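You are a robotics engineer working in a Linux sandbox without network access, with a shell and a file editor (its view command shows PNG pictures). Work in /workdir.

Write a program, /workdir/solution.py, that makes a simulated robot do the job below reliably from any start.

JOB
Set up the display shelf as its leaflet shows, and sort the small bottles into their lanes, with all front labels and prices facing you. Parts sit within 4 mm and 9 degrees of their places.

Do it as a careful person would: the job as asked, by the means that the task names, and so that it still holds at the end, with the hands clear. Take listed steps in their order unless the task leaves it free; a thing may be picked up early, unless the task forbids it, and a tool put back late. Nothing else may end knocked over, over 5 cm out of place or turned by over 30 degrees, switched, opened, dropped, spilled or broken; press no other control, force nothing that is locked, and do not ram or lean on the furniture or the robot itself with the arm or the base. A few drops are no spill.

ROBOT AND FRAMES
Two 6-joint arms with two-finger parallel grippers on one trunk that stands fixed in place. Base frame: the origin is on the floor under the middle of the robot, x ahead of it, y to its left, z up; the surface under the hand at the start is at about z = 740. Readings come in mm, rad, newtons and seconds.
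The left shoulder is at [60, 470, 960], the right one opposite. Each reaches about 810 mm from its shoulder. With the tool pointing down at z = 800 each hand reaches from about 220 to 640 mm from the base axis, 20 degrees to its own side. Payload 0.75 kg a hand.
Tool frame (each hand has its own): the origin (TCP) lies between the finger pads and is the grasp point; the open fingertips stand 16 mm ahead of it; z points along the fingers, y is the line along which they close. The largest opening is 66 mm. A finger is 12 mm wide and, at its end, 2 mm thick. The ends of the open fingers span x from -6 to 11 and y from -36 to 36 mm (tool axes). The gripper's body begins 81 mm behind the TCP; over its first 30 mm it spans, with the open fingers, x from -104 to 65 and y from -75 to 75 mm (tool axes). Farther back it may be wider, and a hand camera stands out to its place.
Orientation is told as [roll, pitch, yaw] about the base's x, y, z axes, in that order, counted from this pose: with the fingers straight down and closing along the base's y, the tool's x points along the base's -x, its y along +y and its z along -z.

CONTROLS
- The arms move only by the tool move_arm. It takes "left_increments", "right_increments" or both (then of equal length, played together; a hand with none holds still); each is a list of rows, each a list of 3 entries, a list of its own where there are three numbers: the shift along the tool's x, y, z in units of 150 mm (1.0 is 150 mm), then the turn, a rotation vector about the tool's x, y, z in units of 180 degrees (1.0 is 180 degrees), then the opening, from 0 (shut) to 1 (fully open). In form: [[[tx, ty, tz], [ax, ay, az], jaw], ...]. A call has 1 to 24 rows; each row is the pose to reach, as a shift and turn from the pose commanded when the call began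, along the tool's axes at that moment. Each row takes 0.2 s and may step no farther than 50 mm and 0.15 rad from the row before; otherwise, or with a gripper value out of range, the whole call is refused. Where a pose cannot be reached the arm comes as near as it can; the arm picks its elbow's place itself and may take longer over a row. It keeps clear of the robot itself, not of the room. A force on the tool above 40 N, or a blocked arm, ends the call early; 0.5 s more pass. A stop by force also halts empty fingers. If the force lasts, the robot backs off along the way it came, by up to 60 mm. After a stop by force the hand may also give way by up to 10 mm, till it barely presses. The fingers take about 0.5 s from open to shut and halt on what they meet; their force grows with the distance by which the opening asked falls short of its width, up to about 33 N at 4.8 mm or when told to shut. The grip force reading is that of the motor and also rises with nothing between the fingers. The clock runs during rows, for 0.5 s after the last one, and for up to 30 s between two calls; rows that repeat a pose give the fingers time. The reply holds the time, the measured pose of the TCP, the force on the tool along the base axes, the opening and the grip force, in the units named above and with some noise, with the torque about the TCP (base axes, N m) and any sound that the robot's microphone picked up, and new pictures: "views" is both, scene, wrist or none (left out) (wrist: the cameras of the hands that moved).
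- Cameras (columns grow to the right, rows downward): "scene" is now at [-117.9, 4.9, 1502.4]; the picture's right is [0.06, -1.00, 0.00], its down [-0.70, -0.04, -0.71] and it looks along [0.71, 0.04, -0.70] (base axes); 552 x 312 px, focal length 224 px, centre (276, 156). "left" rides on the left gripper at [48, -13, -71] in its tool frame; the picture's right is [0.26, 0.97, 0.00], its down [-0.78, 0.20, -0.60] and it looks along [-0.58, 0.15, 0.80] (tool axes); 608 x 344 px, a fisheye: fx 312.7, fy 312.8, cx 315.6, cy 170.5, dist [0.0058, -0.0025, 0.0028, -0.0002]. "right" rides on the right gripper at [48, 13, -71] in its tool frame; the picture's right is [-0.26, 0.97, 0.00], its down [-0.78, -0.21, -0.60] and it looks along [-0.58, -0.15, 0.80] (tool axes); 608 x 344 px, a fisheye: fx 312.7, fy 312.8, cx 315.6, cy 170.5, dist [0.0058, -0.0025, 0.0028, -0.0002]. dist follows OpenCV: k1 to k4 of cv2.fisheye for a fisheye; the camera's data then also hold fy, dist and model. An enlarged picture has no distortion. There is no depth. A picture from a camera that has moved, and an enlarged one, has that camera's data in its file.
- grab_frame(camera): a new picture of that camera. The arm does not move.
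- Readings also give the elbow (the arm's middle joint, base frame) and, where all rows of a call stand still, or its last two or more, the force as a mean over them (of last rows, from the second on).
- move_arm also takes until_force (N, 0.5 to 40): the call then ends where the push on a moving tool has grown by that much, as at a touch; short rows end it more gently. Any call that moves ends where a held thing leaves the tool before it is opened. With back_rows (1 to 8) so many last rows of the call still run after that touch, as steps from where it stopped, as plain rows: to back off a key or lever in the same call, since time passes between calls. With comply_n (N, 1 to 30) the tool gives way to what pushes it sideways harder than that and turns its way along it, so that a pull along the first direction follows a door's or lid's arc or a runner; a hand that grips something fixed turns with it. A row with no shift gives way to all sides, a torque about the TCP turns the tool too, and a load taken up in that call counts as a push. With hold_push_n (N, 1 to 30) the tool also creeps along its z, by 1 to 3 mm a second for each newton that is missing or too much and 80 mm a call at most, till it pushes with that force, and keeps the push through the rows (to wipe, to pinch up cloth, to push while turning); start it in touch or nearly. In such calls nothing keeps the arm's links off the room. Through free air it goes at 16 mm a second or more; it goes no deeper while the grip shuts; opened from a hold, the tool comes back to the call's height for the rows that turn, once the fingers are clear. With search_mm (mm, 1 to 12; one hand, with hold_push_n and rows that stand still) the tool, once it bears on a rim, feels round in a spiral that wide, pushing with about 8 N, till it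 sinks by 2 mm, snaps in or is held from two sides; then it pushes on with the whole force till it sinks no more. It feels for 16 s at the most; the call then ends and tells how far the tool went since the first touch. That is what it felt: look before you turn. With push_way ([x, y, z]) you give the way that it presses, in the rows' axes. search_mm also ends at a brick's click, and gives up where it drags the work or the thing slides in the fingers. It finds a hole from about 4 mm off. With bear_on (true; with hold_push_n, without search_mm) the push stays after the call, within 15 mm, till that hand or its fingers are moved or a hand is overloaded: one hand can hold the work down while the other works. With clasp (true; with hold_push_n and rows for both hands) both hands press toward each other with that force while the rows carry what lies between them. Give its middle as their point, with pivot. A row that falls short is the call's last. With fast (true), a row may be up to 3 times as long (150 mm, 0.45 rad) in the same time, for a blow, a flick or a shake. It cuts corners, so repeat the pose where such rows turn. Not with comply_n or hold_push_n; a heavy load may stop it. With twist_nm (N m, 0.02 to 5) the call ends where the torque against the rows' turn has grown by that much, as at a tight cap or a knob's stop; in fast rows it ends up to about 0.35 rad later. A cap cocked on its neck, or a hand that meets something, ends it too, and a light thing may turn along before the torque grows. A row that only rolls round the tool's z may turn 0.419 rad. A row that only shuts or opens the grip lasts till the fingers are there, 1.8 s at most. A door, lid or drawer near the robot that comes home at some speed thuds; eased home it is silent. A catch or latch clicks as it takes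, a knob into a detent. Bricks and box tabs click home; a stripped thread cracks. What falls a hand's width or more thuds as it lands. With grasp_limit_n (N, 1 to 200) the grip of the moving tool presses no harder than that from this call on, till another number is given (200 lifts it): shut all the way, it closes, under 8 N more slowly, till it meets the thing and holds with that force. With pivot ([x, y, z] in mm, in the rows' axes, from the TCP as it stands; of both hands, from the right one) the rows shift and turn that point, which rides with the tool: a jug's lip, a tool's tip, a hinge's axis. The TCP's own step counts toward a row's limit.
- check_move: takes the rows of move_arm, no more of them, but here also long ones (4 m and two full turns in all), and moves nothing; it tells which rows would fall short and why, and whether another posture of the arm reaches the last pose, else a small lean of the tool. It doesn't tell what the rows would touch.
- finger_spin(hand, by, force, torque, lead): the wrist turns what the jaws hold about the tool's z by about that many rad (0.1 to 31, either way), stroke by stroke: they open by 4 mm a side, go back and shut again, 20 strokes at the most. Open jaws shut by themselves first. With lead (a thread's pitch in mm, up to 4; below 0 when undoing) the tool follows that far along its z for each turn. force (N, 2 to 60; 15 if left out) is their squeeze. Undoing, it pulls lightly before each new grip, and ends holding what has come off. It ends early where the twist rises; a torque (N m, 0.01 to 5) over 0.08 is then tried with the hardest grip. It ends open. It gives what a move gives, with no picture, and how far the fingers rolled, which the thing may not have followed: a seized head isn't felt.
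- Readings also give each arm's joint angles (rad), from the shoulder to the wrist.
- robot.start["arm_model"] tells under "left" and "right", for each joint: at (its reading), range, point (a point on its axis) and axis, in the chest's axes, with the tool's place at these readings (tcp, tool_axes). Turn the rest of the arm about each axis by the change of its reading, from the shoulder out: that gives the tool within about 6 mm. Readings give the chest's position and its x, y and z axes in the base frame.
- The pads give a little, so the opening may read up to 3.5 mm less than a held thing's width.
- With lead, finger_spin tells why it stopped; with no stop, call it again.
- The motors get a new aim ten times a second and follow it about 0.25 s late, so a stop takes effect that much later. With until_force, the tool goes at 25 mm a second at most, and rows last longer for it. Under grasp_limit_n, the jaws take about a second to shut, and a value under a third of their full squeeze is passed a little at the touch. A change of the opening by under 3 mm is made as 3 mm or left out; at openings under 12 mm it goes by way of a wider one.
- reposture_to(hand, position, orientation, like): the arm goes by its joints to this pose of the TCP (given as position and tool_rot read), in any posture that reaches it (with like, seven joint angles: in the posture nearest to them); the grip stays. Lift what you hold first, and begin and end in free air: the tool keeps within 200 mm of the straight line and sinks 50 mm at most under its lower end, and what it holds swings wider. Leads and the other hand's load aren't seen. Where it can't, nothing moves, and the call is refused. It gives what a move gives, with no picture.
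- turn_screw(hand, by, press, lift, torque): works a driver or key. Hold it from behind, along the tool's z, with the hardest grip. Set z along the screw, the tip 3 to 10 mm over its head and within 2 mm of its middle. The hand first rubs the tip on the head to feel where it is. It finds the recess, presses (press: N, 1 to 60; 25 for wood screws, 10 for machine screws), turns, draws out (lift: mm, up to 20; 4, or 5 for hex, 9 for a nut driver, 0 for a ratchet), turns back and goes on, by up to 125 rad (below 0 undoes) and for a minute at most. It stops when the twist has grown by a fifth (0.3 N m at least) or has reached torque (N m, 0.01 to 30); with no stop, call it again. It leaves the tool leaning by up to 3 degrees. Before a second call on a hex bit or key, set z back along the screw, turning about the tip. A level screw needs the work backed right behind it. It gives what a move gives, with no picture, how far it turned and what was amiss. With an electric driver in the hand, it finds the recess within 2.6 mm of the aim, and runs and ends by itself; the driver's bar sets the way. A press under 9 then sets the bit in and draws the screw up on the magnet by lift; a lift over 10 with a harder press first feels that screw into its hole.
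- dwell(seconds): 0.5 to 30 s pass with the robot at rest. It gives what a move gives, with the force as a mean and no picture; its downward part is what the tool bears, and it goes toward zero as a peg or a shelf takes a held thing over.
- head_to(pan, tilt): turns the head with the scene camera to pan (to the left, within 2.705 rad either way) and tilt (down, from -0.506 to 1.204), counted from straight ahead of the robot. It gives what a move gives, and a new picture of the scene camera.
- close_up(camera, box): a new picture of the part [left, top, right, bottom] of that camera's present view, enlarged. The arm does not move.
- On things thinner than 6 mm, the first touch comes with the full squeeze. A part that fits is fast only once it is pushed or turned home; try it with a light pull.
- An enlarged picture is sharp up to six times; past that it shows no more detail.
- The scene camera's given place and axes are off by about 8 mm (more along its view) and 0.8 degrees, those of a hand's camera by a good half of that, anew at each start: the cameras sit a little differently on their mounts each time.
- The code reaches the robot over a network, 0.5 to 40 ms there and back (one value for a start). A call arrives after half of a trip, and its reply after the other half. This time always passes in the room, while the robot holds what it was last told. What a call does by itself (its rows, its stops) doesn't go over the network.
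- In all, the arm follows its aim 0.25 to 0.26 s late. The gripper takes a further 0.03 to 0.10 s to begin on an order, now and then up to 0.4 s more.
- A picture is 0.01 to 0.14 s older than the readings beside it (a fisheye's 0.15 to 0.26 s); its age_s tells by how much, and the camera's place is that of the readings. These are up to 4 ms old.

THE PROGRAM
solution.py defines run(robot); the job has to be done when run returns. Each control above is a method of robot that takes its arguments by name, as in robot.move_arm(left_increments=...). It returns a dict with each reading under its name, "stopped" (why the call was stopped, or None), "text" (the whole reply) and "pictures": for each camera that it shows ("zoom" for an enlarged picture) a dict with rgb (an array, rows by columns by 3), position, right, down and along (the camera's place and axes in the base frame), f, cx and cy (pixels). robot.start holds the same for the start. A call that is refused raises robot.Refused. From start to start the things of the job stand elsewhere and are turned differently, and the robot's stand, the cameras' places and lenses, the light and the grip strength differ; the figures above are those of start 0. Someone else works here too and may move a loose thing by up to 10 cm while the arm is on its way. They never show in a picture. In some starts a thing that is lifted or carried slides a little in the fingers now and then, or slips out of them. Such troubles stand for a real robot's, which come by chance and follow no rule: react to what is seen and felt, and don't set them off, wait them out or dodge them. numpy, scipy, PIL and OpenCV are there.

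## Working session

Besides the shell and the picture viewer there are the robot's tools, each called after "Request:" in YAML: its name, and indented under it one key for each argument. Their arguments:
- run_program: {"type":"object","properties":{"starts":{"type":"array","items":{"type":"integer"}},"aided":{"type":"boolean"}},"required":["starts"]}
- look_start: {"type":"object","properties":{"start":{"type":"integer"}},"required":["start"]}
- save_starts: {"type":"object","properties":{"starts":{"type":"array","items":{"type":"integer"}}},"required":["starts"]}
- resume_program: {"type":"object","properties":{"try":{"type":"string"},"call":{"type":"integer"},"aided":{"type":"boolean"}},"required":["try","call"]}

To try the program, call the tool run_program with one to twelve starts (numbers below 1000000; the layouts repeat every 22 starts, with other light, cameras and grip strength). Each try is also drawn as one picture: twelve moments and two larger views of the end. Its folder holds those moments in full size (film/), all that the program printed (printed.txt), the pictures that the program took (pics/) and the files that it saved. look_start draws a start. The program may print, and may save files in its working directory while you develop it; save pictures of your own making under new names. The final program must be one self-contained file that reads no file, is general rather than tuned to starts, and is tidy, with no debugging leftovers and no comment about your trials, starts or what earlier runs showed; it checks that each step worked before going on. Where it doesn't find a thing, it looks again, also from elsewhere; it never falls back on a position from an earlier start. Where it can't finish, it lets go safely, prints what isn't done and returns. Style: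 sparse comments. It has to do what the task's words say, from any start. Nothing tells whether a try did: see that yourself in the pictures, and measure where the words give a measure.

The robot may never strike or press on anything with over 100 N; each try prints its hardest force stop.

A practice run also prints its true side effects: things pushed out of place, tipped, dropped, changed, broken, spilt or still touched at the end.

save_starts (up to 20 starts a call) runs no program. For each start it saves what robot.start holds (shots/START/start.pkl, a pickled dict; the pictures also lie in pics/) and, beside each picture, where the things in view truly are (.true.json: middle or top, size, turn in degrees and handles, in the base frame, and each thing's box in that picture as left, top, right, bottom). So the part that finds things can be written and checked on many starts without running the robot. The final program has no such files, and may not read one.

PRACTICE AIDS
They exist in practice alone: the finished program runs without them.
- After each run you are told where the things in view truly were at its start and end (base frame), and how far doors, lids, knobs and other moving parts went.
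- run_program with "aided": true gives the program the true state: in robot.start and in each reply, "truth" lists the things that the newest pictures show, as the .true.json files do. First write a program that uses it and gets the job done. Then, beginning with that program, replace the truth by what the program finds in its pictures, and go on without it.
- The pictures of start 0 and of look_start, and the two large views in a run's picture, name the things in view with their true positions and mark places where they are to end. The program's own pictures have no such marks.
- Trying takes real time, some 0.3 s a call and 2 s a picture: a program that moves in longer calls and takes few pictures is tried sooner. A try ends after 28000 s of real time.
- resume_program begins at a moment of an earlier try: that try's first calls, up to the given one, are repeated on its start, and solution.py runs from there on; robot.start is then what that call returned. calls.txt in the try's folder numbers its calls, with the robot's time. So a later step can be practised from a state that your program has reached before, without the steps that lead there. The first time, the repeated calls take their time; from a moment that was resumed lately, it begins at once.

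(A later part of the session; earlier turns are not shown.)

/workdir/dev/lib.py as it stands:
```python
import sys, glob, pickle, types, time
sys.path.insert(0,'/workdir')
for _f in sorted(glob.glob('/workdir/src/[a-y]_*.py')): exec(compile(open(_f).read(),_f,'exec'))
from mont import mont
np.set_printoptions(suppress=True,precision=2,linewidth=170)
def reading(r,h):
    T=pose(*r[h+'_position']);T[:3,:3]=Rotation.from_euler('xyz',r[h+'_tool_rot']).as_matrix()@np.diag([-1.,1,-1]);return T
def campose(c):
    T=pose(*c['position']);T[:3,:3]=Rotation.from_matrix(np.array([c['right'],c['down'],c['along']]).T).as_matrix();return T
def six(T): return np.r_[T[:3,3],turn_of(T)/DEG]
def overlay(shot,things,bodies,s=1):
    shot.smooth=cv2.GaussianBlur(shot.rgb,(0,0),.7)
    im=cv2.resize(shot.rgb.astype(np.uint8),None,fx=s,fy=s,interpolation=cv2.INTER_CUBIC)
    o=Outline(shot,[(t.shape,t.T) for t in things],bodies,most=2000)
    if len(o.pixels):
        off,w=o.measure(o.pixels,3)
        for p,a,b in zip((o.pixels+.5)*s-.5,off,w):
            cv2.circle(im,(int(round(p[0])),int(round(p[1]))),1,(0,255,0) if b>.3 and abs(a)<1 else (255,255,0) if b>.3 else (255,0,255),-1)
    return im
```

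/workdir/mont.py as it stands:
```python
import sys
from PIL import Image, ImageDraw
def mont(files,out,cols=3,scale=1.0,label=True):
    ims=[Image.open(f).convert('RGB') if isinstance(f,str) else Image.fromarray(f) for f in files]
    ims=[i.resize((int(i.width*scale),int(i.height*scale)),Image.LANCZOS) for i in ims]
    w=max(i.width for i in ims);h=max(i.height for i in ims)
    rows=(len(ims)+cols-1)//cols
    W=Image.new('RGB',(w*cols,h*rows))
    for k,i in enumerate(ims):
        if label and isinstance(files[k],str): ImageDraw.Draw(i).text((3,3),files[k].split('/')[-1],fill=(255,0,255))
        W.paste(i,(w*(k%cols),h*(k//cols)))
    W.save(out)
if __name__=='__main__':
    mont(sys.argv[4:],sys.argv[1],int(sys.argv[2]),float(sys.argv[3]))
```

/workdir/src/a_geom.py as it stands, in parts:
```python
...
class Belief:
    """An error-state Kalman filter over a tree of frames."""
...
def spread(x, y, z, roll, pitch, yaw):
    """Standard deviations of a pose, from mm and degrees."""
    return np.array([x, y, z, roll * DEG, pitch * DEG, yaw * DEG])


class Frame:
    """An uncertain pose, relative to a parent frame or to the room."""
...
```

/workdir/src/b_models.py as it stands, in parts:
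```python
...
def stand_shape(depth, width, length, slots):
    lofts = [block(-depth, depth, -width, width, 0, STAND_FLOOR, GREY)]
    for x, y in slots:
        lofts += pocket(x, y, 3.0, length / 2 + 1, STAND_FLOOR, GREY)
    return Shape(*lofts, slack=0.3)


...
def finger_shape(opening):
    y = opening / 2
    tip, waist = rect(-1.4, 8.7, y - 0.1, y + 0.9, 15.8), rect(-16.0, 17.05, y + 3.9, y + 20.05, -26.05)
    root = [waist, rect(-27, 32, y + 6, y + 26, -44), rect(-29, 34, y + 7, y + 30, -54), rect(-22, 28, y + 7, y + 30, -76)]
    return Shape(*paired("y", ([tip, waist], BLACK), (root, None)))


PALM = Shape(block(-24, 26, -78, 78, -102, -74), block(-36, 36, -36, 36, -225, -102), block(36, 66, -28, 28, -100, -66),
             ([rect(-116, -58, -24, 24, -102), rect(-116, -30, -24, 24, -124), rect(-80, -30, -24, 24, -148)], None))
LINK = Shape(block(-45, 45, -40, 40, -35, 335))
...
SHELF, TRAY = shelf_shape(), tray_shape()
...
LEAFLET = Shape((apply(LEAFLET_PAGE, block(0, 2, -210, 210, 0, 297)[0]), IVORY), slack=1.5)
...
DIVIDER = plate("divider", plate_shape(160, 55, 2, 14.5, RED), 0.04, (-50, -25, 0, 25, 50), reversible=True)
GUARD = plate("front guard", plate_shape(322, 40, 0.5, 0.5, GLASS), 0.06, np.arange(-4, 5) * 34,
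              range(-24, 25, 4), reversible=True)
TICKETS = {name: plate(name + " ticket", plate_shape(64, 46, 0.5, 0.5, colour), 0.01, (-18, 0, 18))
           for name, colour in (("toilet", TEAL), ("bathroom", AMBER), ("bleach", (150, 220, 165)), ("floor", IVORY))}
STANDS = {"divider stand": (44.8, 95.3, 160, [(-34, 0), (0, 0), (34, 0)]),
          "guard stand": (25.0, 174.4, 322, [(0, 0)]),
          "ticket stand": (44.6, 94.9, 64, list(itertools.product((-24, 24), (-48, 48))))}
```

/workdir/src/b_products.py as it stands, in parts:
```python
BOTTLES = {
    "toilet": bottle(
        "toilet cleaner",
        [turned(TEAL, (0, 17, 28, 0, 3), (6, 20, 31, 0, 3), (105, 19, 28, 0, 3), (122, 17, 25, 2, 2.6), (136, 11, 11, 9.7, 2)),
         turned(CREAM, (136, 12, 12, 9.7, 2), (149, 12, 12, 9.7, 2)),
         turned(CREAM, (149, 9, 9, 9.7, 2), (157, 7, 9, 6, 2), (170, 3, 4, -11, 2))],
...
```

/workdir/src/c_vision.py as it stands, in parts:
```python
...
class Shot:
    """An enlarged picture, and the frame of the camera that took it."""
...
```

```bash
cd /workdir; sed -n '/PLAN/,$p' runs/010_start3/log.txt | cut -c1-150 | sed -n '8,56p'; echo; sed -n '/PICK/,$p' runs/010_start25/log.txt | cut -c1-150 | head -34
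```

```text
[40 59]       go right [334. 205. 833.] err [ 0.2 -1.  -3.8] [-0.5  0.3 -0.2] w 17.5 
[41 61]       go right [334. 205. 799.] err [ 0.2 -0.4  3.7] [ 0.1 -0.2 -0. ] w 17.5 
[42 62]       go right [334. 205. 799.] err [-1.1 -0.5  0.5] [-0.  -0.   0.3] w 17.5 
[43 63]    grip right 0 2.9 33.1 shift [-0.9  0.2  0.  -0.  -0.3  0. ]
[44 65]       go right [333. 205. 830.] err [-0.3 -1.  -5.1] [ 0.   0.3 -0.2] w 2.9 F[4.9, 9.8, -8.0]
[44 65] PUT right divider [ 494.6 -113.2  756.6   -0.     0.   -90. ]
[45 68]       go right [ 332.  204. 1030.] err [ 1.5  2.  -3.8] [ 0.4 -0.  -0.4] w 2.9 
[46 73]       go right [ 435. -113.  883.] err [ 0.3 -0.1  3.9] [ 0.7 -0.4 -0.6] w 2.9 
[47 73]    fit right 4 things 0.81 [ 0.3  0.3  0.2 -0.   0.   0.1]  0.1s
[47 73]    fit right divider 0.7 [ 0.3  0.8  0.9  0.4 -0.1 -0.1] est-true [ 1.  -0.5 -0.2] yaw 0 tilt 1/1 0.0s
[48 73]    fit scene divider 0.81 [ 0.2 -0.3 -0.2 -0.3  0.2 -0.1] est-true [ 0.8 -0.7 -0.3] yaw 0 tilt 1/1 0.0s
[49 76]       go right [ 435. -113.  854.] err [ 0.3 -0.1  1. ] [-0.  -0.  -0.3] w 2.9 
[50 78]       go right [ 436. -113.  824.] err [1.8 2.  3. ] [0.3 0.1 0. ] w 2.9 
[51 79]       go right [ 436. -113.  824.] err [1.6 0.6 2. ] [ 0.2 -0.3 -0.2] w 2.9 
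[52 79]    fit right 4 things 0.78 [ 0.2 -0.1 -0.   0.  -0.  -0. ]  0.1s
[52 79]    fit right divider 0.7 [ 0.1  0.1 -0.2 -0.  -0.1 -0. ] est-true [ 1.5 -0.7  0.1] yaw -0 tilt 0/1 0.0s
[53 79]    fit scene divider 0.66 [-0.  -0.1 -0.  -0.1  0.  -0. ] est-true [ 1.5 -0.7  1.1] yaw -0 tilt 0/0 0.0s
[54 80]       go right [ 439. -113.  823.] err [0.6 0.3 0. ] [ 0.1 -0.3  0. ] w 2.9 
[55 81]       go right [ 439. -113.  823.] err [-0.5 -0.8 -0.6] [-0.6  0.4 -0. ] w 2.9 
[56 82]       go right [ 439. -113.  823.] err [0.4 0.8 1.4] [ 0.4 -0.1  0.2] w 2.9 
[57 84]       go right [ 439. -113.  823.] err [ 1.4 -0.4  1. ] [ 0.2 -0.2 -0.4] w 2.9 
[58 85]       go right [ 439. -113.  823.] err [0.  0.8 0.2] [0.  0.  0.1] w 2.9 
[59 86]       go right [ 439. -113.  823.] err [-0.2 -0.4  0.3] [-0.1 -0.1  0. ] w 2.9 
[60 88]       go right [ 440. -113.  804.] err [0.8 0.1 3.5] [ 0.  -0.3  0. ] w 2.9 F[-4.7, -6.9, 7.2]
[60 88]    release [-0.2  1.2  0.3 -0.1  1.2 -0.6] [0.3 0.  0. ]
[61 88]       go right [ 440. -113.  808.] err [ 0.1 -0.  -0.1] [-0.1  0.  -0.1] w 2.9 F[-5.3, -7.7, 6.7]
[62 89]    grip right 18.0 17.8 0.0 shift [ 0.4  0.1  0.1 -0.1  0.   0.1]
[63 91]       go right [ 440. -113.  841.] err [-0.9  1.4 -2.7] [0.4 0.5 0.6] w 17.8 
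[64 91]    fit right 4 things 0.8 [-0.   0.3  0.   0.   0.  -0. ]  0.1s
[64 91]    fit right divider 0.41 FAIL est-true [ 0.8 -0.2  0.1] yaw 0 tilt 0/0 0.1s
[64 91]    fit right divider 0.42 FAIL est-true [ 0.8 -0.2  0.1] yaw 0 tilt 0/0 0.1s
[65 91]    fit scene divider 0.62 [-0.9  0.2  0.   0.   0.8  0.4] est-true [1.  0.3 0.1] yaw 0 tilt 1/0 0.0s
[65 91] DONE divider [-0.8  0.3  0.   0.   0.8  0.4] est-true [1.  0.3 0.1] yaw 0 tilt 1/0 wall 84 cpu 5
[65 91] PLAN (np.True_, np.float64(7.0)) 0.1s
[65 91] PICK left divider [370.1 258.2 748.   -0.   -0.3  -2.6] tool z [0.03, 0.5, -0.87] x [-0.04, -0.87, -0.5] at [  0. -50.  52.] room 0.49
[66 93]       go right [ 440. -112.  867.] err [-0.   0.8 -2.7] [-0.   0.1  0.1] w 17.8 
[67 98]       go right [ 250. -540. 1080.] err [-2.7  0.3 -1.2] [ 0.1 -0.2 -0. ] w 17.8 
[69 102]       go left [368. 208. 862.] err [-1.8  0.1 -2.7] [-0.3  0.2 -0.1] w 18.0 
[70 104]       go left [368. 208. 834.] err [-1.9  0.7 -1.3] [0.3 0.4 0. ] w 18.0 
[71 104]    fit left 4 things 0.82 [-0.1 -0.2  0.4  0.1  0.  -0. ]  0.1s
[71 104]    fit left divider 0.79 [ 0.5  0.3 -0.1  0.  -0.3  0.1] est-true [0.1 0.4 0.4] yaw -0 tilt 1/0 0.0s
[72 106]       go left [368. 208. 800.] err [ 0.4 -0.8 -0.4] [-0.2 -0.1  0.2] w 18.0 
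[73 107]    grip left 0 2.9 32.9 shift [ 0.1  0.4  0.3 -0.1 -0.1  0. ]
[74 109]       go left [368. 207. 829.] err [ 1.7 -1.6  2.3] [0.2 0.  0.1] w 2.6 F[0.3, -0.5, -5.2]
[74 109] PUT left divider [494.6 -35.2 756.6  -0.    0.  -90. ]
[75 111]       go left [369. 206. 906.] err [ 1.1 -1.5  2.1] [-0.  -0.1 -0.1] w 2.6 
[76 116]       go left [438. -35. 882.] err [ 1.3 -0.2 -1.1] [-0.2 -0.1  0.3] w 2.6 
[77 116]    fit left 4 things 0.8 [-0.2  0.5  0.2  0.   0.1 -0. ]  0.1s
[77 116]    fit left divider 0.28 FAIL est-true [ 7.2 -1.  23.4] yaw -1 tilt 0/5 0.1s

[36 56] PICK left floor cleaner [527. 245. 744.   0.   0. 175.] tool z [0.26, -0.02, -0.97] x [-0.96, 0.08, -0.26] at [ -2.   0. 170.] room 0.44
[37 59]       go left [529. 245. 949.] err [-0.8  1.1 -2.8] [0.1 0.3 0.3] w 49.0 
[38 59]    fit left 4 things 0.79 [ 0.1 -0.1  0.9  0.1  0.  -0.1]  0.1s
[38 59]    share 0.35613719400969657 est-true [0.  0.  0.5] yaw 0 tilt 0/0
[39 62]       go left [529. 245. 914.] err [ 0.8  0.1 -1.4] [-0.1 -0.1  0.1] w 49.0 
[40 63]    grip left 0 23.0 33.1 shift [ 0.9 -0.7  0.6 -0.3 -0.   0.1]
[41 65]       go left [529. 244. 942.] err [ 3.  -1.8  5.1] [-0.7 -1.3 -0.4] w 23.0 F[3.3, -1.4, -8.1]
[41 65] PUT left floor cleaner [285.  60. 740.   0.   0. 120.]
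[42 67]       go left [ 532.  243. 1022.] err [ 3.  -2.2  7.6] [-0.7 -1.4 -0.3] w 23.0 
[43 71]       go left [286.  58. 956.] err [ 1.  -2.4  5.3] [-0.8 -0.7 -0. ] w 23.0 
[44 71]    fit left 4 things 0.77 [-0.1  0.1 -0.1  0.1 -0.1  0. ]  0.1s
[44 71]    share 0.5903373819484868 est-true [-2.4 -0.5  0.9] yaw 1 tilt 1/1
[45 71]    share 0.6730214391361864 est-true [-2.4 -0.5  0.9] yaw 1 tilt 1/1
[46 73]       go left [286.  58. 956.] err [ 0.7 -0.9  2.7] [-0.5 -0.1 -0.2] w 23.0 
[47 74]       go left [286.  58. 956.] err [0.9 0.2 1.8] [-0.2 -0.2  0. ] w 23.0 
[48 76]       go left [286.  58. 916.] err [ 0.  -0.7  1.5] [-0.4 -0.2  0.1] w 23.0 
[49 76]    fit left 4 things 0.74 [-0.1 -0.1  0.1 -0.  -0.   0. ]  0.1s
[49 76]    share 0.6132688204387814 est-true [-2.7 -0.3  0.9] yaw 0 tilt 0/1
[50 76]    share 0.812818494566001 est-true [-2.7 -0.3  0.9] yaw 0 tilt 0/1
[51 78]       go left [286.  58. 916.] err [-0.3 -0.6  0.1] [-0.1 -0.1  0.1] w 23.0 
[52 80]       go left [286.  58. 904.] err [ 0.7 -2.2  5.2] [-0.8 -0.1 -0.1] w 23.0 F[0.2, -1.8, 9.0]
[52 80]    release [-4.3  1.3  1.2 -4.3  1.3  1.2] [ 0.3  0.7 -0.1]
[53 80]       go left [287.  56. 909.] err [-0.5  0.1 -0. ] [ 0.2  0.1 -0.3] w 23.0 F[-1.3, 0.1, 10.7]
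[54 82]    grip left 49 49.0 0.2 shift [ 0.1 -0.1  0.1 -0.  -0.  -0. ]
[55 84]       go left [286.  56. 944.] err [-1.9  4.1 -8.1] [ 1.6  1.  -0.1] w 49.0 
[56 84]    fit left 4 things 0.78 [ 0.  -0.1 -0.1 -0.  -0.   0. ]  0.1s
[56 84]    share 0.5164123564630785 est-true [-0.9 -2.9 -0.4] yaw 1 tilt 0/0
[57 84]    share 0.6786195787353785 est-true [-0.9 -2.9 -0.4] yaw 1 tilt 0/0
[57 84] DONE floor cleaner [-3.4  1.8  0.1 -0.   0.  -0.4] est-true [-0.9 -2.9 -0.4] yaw 1 tilt 0/0 wall 79 cpu 5
[58 84] SYNC est-true [-0.9 -2.9 -0.4] yaw 1 tilt 0/0 {'name': 'small floor cleaner bottle', 'centre': [286.0, 59.0, 826.0], 'size': [65.0, 41.0, 171.
[60 84]    fit right 4 things 0.28 FAIL  0.1s
[61 84]    fit left 4 things 0.76 [ 0.   0.  -0.1 -0.  -0.   0. ]  0.1s
[61 84] SHOTS floor cleaner 59 60 61
[61 84] PICK left floor cleaner [286.  59. 740.   0.   0. 119.] tool z [0.0, -0.0, -1.0] x [-0.86, 0.52, -0.0] at [ -3.  -2. 169.] room 0.44
```

```bash
cd /workdir && tail -22 runs/010_start3/log.txt | head -5 | cut -c1-150; grep -E "grip|TEXT|SHOTS" runs/010_start25/log.txt | cut -c1-60 | awk '{printf "%s; ", $0}' | sed 's/ shift [^;]*//g; s/  */ /g' ; echo; grep -E "share" runs/010_start25/log.txt | sed 's/share \(0\...\)[0-9]*/\1/; s/est-true//; s/  */ /g' | awk 'NR%7==3||NR%7==5' | head -50
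cat > dev/snap.py <<'EOF'
from lib import *
KINDS={k.name:k for k in [DIVIDER,GUARD,*TICKETS.values(),*BOTTLES.values()]}
def shape_of(n): return KINDS[n].shape if n in KINDS else stand_shape(*STANDS[n]) if n in STANDS else {'shelf':SHELF,'leaflet':LEAFLET}.get(n,TRAY)
def load(run,i,B=None):
    d=pickle.load(open(f'/workdir/runs/{run}/snap/{i}.pkl','rb'));B=B or Belief()
    s=Shot(dict(rgb=cv2.imread(f'/workdir/runs/{run}/snap/{i}.png')[...,::-1],f=d['f'],cx=d['centre'][0]+.5,cy=d['centre'][1]+.5),Frame(B,d['cam'],spread(.3,.3,.3,.05,.05,.05),name=d['name']))
    d['th']=[types.SimpleNamespace(name=n,T=T,shape=shape_of(n)) for n,T in d['things']]
    d['rob']=[]
    for side,T,w,bs,held in d['arms']: d['rob']+=[(finger_shape(w),T)]+([] if side==d['name'] else list(zip((PALM,LINK,LINK),bs)))
    return s,d
if __name__=='__main__':
    ims=[];sc=float(sys.argv[2])
    for a in sys.argv[3:]:
        s,d=load(sys.argv[1],int(a.rstrip('r')))
        ims.append(cv2.resize(s.rgb.astype(np.uint8),None,fx=sc,fy=sc,interpolation=cv2.INTER_AREA) if a[-1]=='r' else overlay(s,d['th'],[(t.shape,t.T) for t in d['th']]+d['rob'],sc))
    mont(ims,'/workdir/m.png',min(len(ims),max(1,int(1900/(608*sc)))))
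EOF
cd dev; rm -f ../m*.png; python3 snap.py 010_start3 1 64 77 78
```

```text
[73 107]    grip left 0 2.9 32.9 shift [ 0.1  0.4  0.3 -0.1 -0.1  0. ]
[74 109]       go left [368. 207. 829.] err [ 1.7 -1.6  2.3] [0.2 0.  0.1] w 2.6 F[0.3, -0.5, -5.2]
[74 109] PUT left divider [494.6 -35.2 756.6  -0.    0.  -90. ]
[75 111]       go left [369. 206. 906.] err [ 1.1 -1.5  2.1] [-0.  -0.1 -0.1] w 2.6 
[76 116]       go left [438. -35. 882.] err [ 1.3 -0.2 -1.1] [-0.2 -0.1  0.3] w 2.6 
[40 63] grip left 0 23.0 33.1; [54 82] grip left 49 49.0 0.2; [61 84] SHOTS floor cleaner 59 60 61; [67 94] grip left 0 23.0 33.2; [78 108] grip left 49 49.0 0.0; [85 110] SHOTS floor cleaner 83 84 85; [92 122] grip left 0 22.7 33.1; [107 140] grip left 49 48.7 0.0; [114 142] SHOTS floor cleaner 112 113 114; [120 153] grip left 0 23.0 33.2; [132 168] grip left 49 49.0 0.0; [139 170] SHOTS floor cleaner 137 138 139; [146 182] grip left 0 23.0 33.1; [159 198] grip left 49 49.0 0.0; [166 200] SHOTS floor cleaner 164 165 166; [172 210] grip left 0 22.7 33.1; [186 228] grip left 49 48.7 0.1; [193 230] SHOTS floor cleaner 191 192 193; [199 241] grip left 0 23.2 32.7; [213 260] grip left 49 49.3 0.1; [222 275] grip left 0 24.1 32.8; [233 292] grip left 48 48.2 0.1; [240 294] SHOTS toilet cleaner 238 239 240; [245 304] grip left 0 23.2 32.7; [256 318] grip left 48 48.2 0.0; [263 320] SHOTS toilet cleaner 261 262 263; [268 328] grip left 0 23.8 33.3; [279 343] grip left 48 47.9 0.1; [286 345] SHOTS toilet cleaner 284 285 286; [291 354] grip left 0 23.8 33.1; [304 371] grip left 48 47.9 0.0; [311 373] SHOTS toilet cleaner 309 310 311; [318 383] grip left 0 23.2 32.9; [330 398] grip left 48 48.2 0.1; [337 400] SHOTS toilet cleaner 335 336 337; [342 411] grip left 0 23.8 33.2; [353 425] grip left 48 47.9 0.0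; [360 427] SHOTS toilet cleaner 358 359 360; [367 443] grip left 0 23.2 32.9; [380 461] grip left 48 48.2 0.1; [389 474] grip left 0 24.9 32.7; [403 494] grip left 50 49.8 0.0; [410 496] SHOTS bleach 408 409 410; [416 506] grip left 0 24.9 33.5; [431 525] grip left 50 49.8 0.0; [438 526] SHOTS bleach 436 437 438; [444 537] grip left 0 24.9 33.0; [455 551] grip left 50 49.8 0.1; [462 553] SHOTS bleach 460 461 462; [468 564] grip left 0 24.9 33.1; [481 580] grip left 50 50.1 0.1; [488 582] SHOTS bleach 486 487 488; [494 593] grip left 0 24.9 32.6; [508 610] grip left 50 49.8 0.0; [515 612] SHOTS bleach 513 514 515; [522 625] grip left 0 24.9 32.9; [541 648] grip left 50 49.8 0.0; [548 650] SHOTS bleach 546 547 548; [554 662] grip left 0 24.9 33.0; [568 693] grip left 50 50.1 0.1; [578 710] grip left 0 28.0 33.4; 
[45 71] 0.67 [-2.4 -0.5 0.9] yaw 1 tilt 1/1
[50 76] 0.81 [-2.7 -0.3 0.9] yaw 0 tilt 0/1
[71 100] 0.59 [-2.6 0.4 -0.4] yaw -0 tilt 1/1
[75 103] 0.61 [-2.1 0. -0.8] yaw 0 tilt 0/1
[96 128] 0.68 [ 0.6 -0.3 0.2] yaw -0 tilt 1/1
[100 131] 0.72 [-0.1 -0.2 0.3] yaw 0 tilt 0/0
[124 159] 0.60 [ 2.2 -0.2 -0.6] yaw -0 tilt 0/1
[128 162] 0.64 [ 2.8 -0.5 -0.1] yaw -1 tilt 0/1
[150 187] 0.58 [ 1.4 -1.3 -1.1] yaw -0 tilt 1/1
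[154 191] 0.57 [ 1.8 -1.4 -0.8] yaw 0 tilt 0/1
[176 216] 0.64 [ 0.1 -0.1 -0.1] yaw -0 tilt 1/1
[180 220] 0.67 [-0.7 -0.3 0. ] yaw -0 tilt 0/0
[203 246] 0.60 [-0.7 -1.1 -1.3] yaw 0 tilt 2/1
[208 253] 0.68 [-0.9 -1.3 -0.6] yaw -1 tilt 1/1
[227 284] 0.72 [-0.8 0.7 1.1] yaw -0 tilt 0/1
[230 287] 0.56 [-0.7 0.9 0.4] yaw 0 tilt 0/1
[249 310] 0.60 [-0.5 -1.5 -0.3] yaw 0 tilt 0/1
[253 313] 0.59 [-0.2 -1.7 -0.4] yaw -0 tilt 0/0
[272 334] 0.51 [-0.5 -0.7 -0.1] yaw -0 tilt 1/1
[276 338] 0.56 [-0.4 -0.7 0.6] yaw 0 tilt 0/1
[295 360] 0.67 [0.1 0.7 0.4] yaw 0 tilt 1/1
[299 364] 0.48 [0.4 0.4 0.2] yaw -0 tilt 0/0
[322 389] 0.65 [-1. -1.6 -0.2] yaw -3 tilt 1/1
[326 393] 0.55 [-1. -1.6 0.4] yaw -3 tilt 0/0
[346 417] 0.68 [-0.2 -0. -0.3] yaw 0 tilt 1/1
[350 420] 0.42 [0.1 0.3 0.4] yaw -0 tilt 0/1
[373 453] 0.56 [ 0.8 -0.4 -0.3] yaw 1 tilt 0/1
[376 455] 0.48 [-0.2 0.7 -0.6] yaw 1 tilt 0/1
[394 483] 0.58 [-0.5 0.3 1. ] yaw -0 tilt 1/0
[399 489] 0.65 [-0.3 -0.2 1.3] yaw -0 tilt 0/0
[420 512] 0.77 [-0.1 -0.8 0.1] yaw 0 tilt 1/0
[425 516] 0.73 [ 0.1 -0.8 -0.3] yaw -0 tilt 0/0
[448 543] 0.76 [ 0.3 -0.1 -0.3] yaw -0 tilt 1/1
[452 546] 0.75 [ 0.7 -0.7 0.6] yaw 0 tilt 0/1
[472 569] 0.73 [ 0.3 -0.9 0.2] yaw 0 tilt 1/1
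[476 573] 0.71 [ 0.3 -0.6 -0.4] yaw -0 tilt 0/0
[498 599] 0.74 [ 1. -0.3 -0.2] yaw 1 tilt 1/1
[502 602] 0.71 [0.1 0.1 0.1] yaw 0 tilt 0/1
[526 631] 0.84 [-0.3 -0.8 0.3] yaw 0 tilt 1/1
[531 635] 0.76 [-0.5 -1.4 0.5] yaw 0 tilt 0/0
[561 684] 0.66 [-0.4 1. -1.8] yaw -0 tilt 0/0
[564 687] 0.60 [-0.6 0.8 -1. ] yaw -1 tilt 0/0
```

View /workdir/m.png

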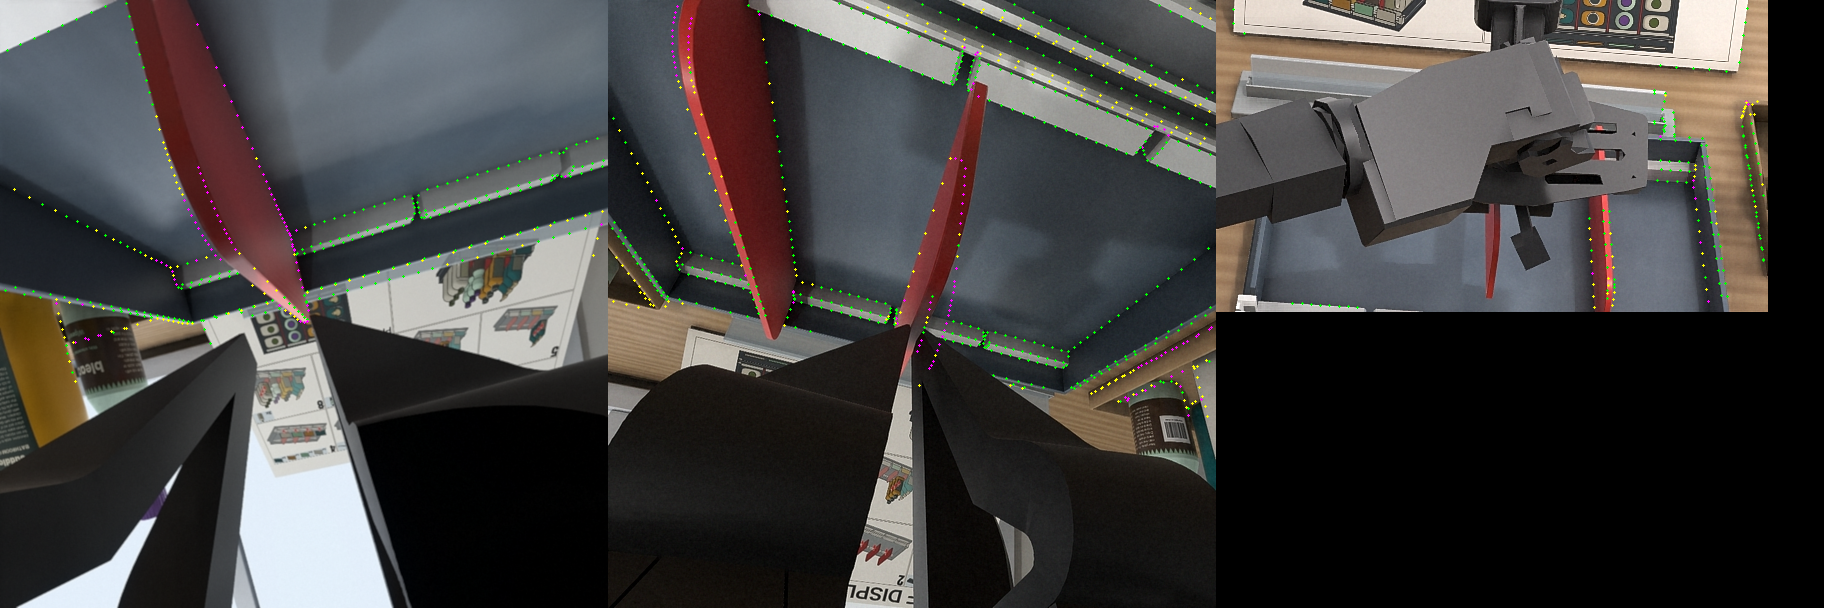

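```bash
cd /workdir/dev; rm -f ../m*.png; python3 - <<'EOF'
from snap import *
ids=[59,83,112,137,164,191,238,261,284,309,335,358,408,436,460,486,513,546]
ims=[load('010_start25',i)[0].rgb.astype(np.uint8)[40:280,200:355] for i in ids]
mont(ims,'/workdir/m.png',9,1.25)
ims=[load('010_start25',i+1)[0].rgb.astype(np.uint8)[::-1,::-1][20:480,170:440] for i in ids[1:3]+ids[7:9]+ids[12:]]
mont(ims,'/workdir/m1.png',10,.7)
EOF
```

```text
(no output)
```

View /workdir/m.png

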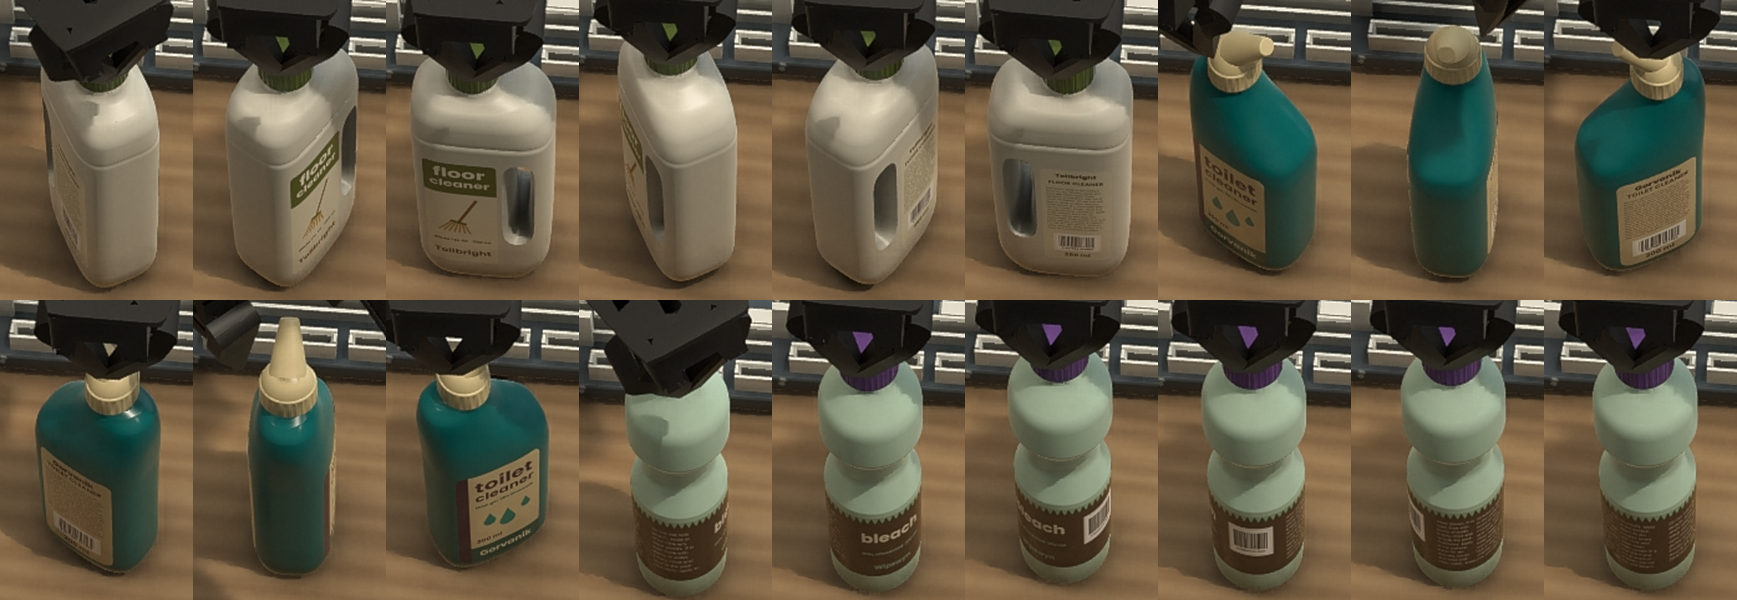

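View /workdir/m1.png

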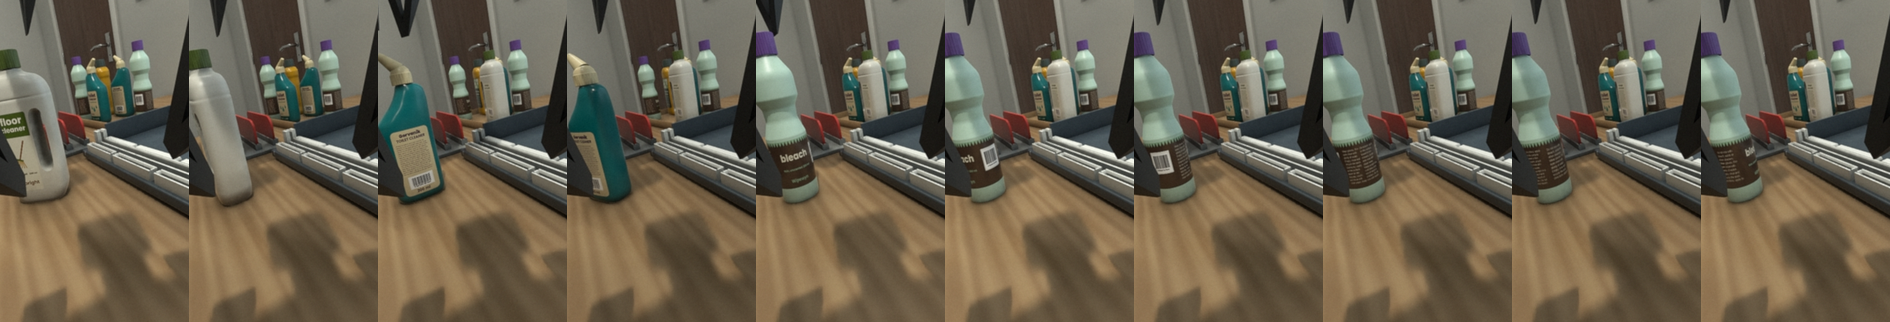

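```bash
cd /workdir; ls; ls src dev runs; wc -l src/* dev/*.py; cat build.sh
```

```text
all.txt
build.sh
crop.py
dev
f.png
m.png
m1.png
mont.py
pics
runs
shots
solution.py
src
start0
dev:
arm.pkl
b_models_param.py
ba.py
ba_shelf.py
base0.py
bp.py
cal_finger.py
cal_shelf.py
calib.py
debug.py
exp1.py
lib.py
loc1.pkl
loc3.pkl
loc8.pkl
o.txt
setd.py
snap.py
t1.py
t2.py
t3.py
t4.py
t5.py
t6.py
t7.py

runs:
003_start3
004_start3
005_start3
006_start1
006_start3
006_start8
007_start3
008_start3
009_start3
010_start25
010_start3

src:
a_geom.py
b_models.py
b_products.py
c_vision.py
c_wide.py
d_kin.py
e_plan.py
f_site.py
g_job.py
   228 src/a_geom.py
   134 src/b_models.py
    23 src/b_products.py
   218 src/c_vision.py
    66 src/c_wide.py
   193 src/d_kin.py
   163 src/e_plan.py
    94 src/f_site.py
   149 src/g_job.py
    66 dev/b_models_param.py
    32 dev/ba.py
    22 dev/ba_shelf.py
    31 dev/base0.py
    30 dev/bp.py
    26 dev/cal_finger.py
    21 dev/cal_shelf.py
    39 dev/calib.py
    61 dev/debug.py
    54 dev/exp1.py
    19 dev/lib.py
     5 dev/setd.py
    16 dev/snap.py
    37 dev/t1.py
    10 dev/t2.py
    18 dev/t3.py
    14 dev/t4.py
    10 dev/t5.py
    10 dev/t6.py
    14 dev/t7.py
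  1803 total
#!/bin/bash
# build.sh [extra files...]  -> solution.py
cd /workdir; cat src/[a-y]_*.py "$@" > solution.py; python3 -c "import ast;ast.parse(open('solution.py').read())"; wc -l solution.py
```

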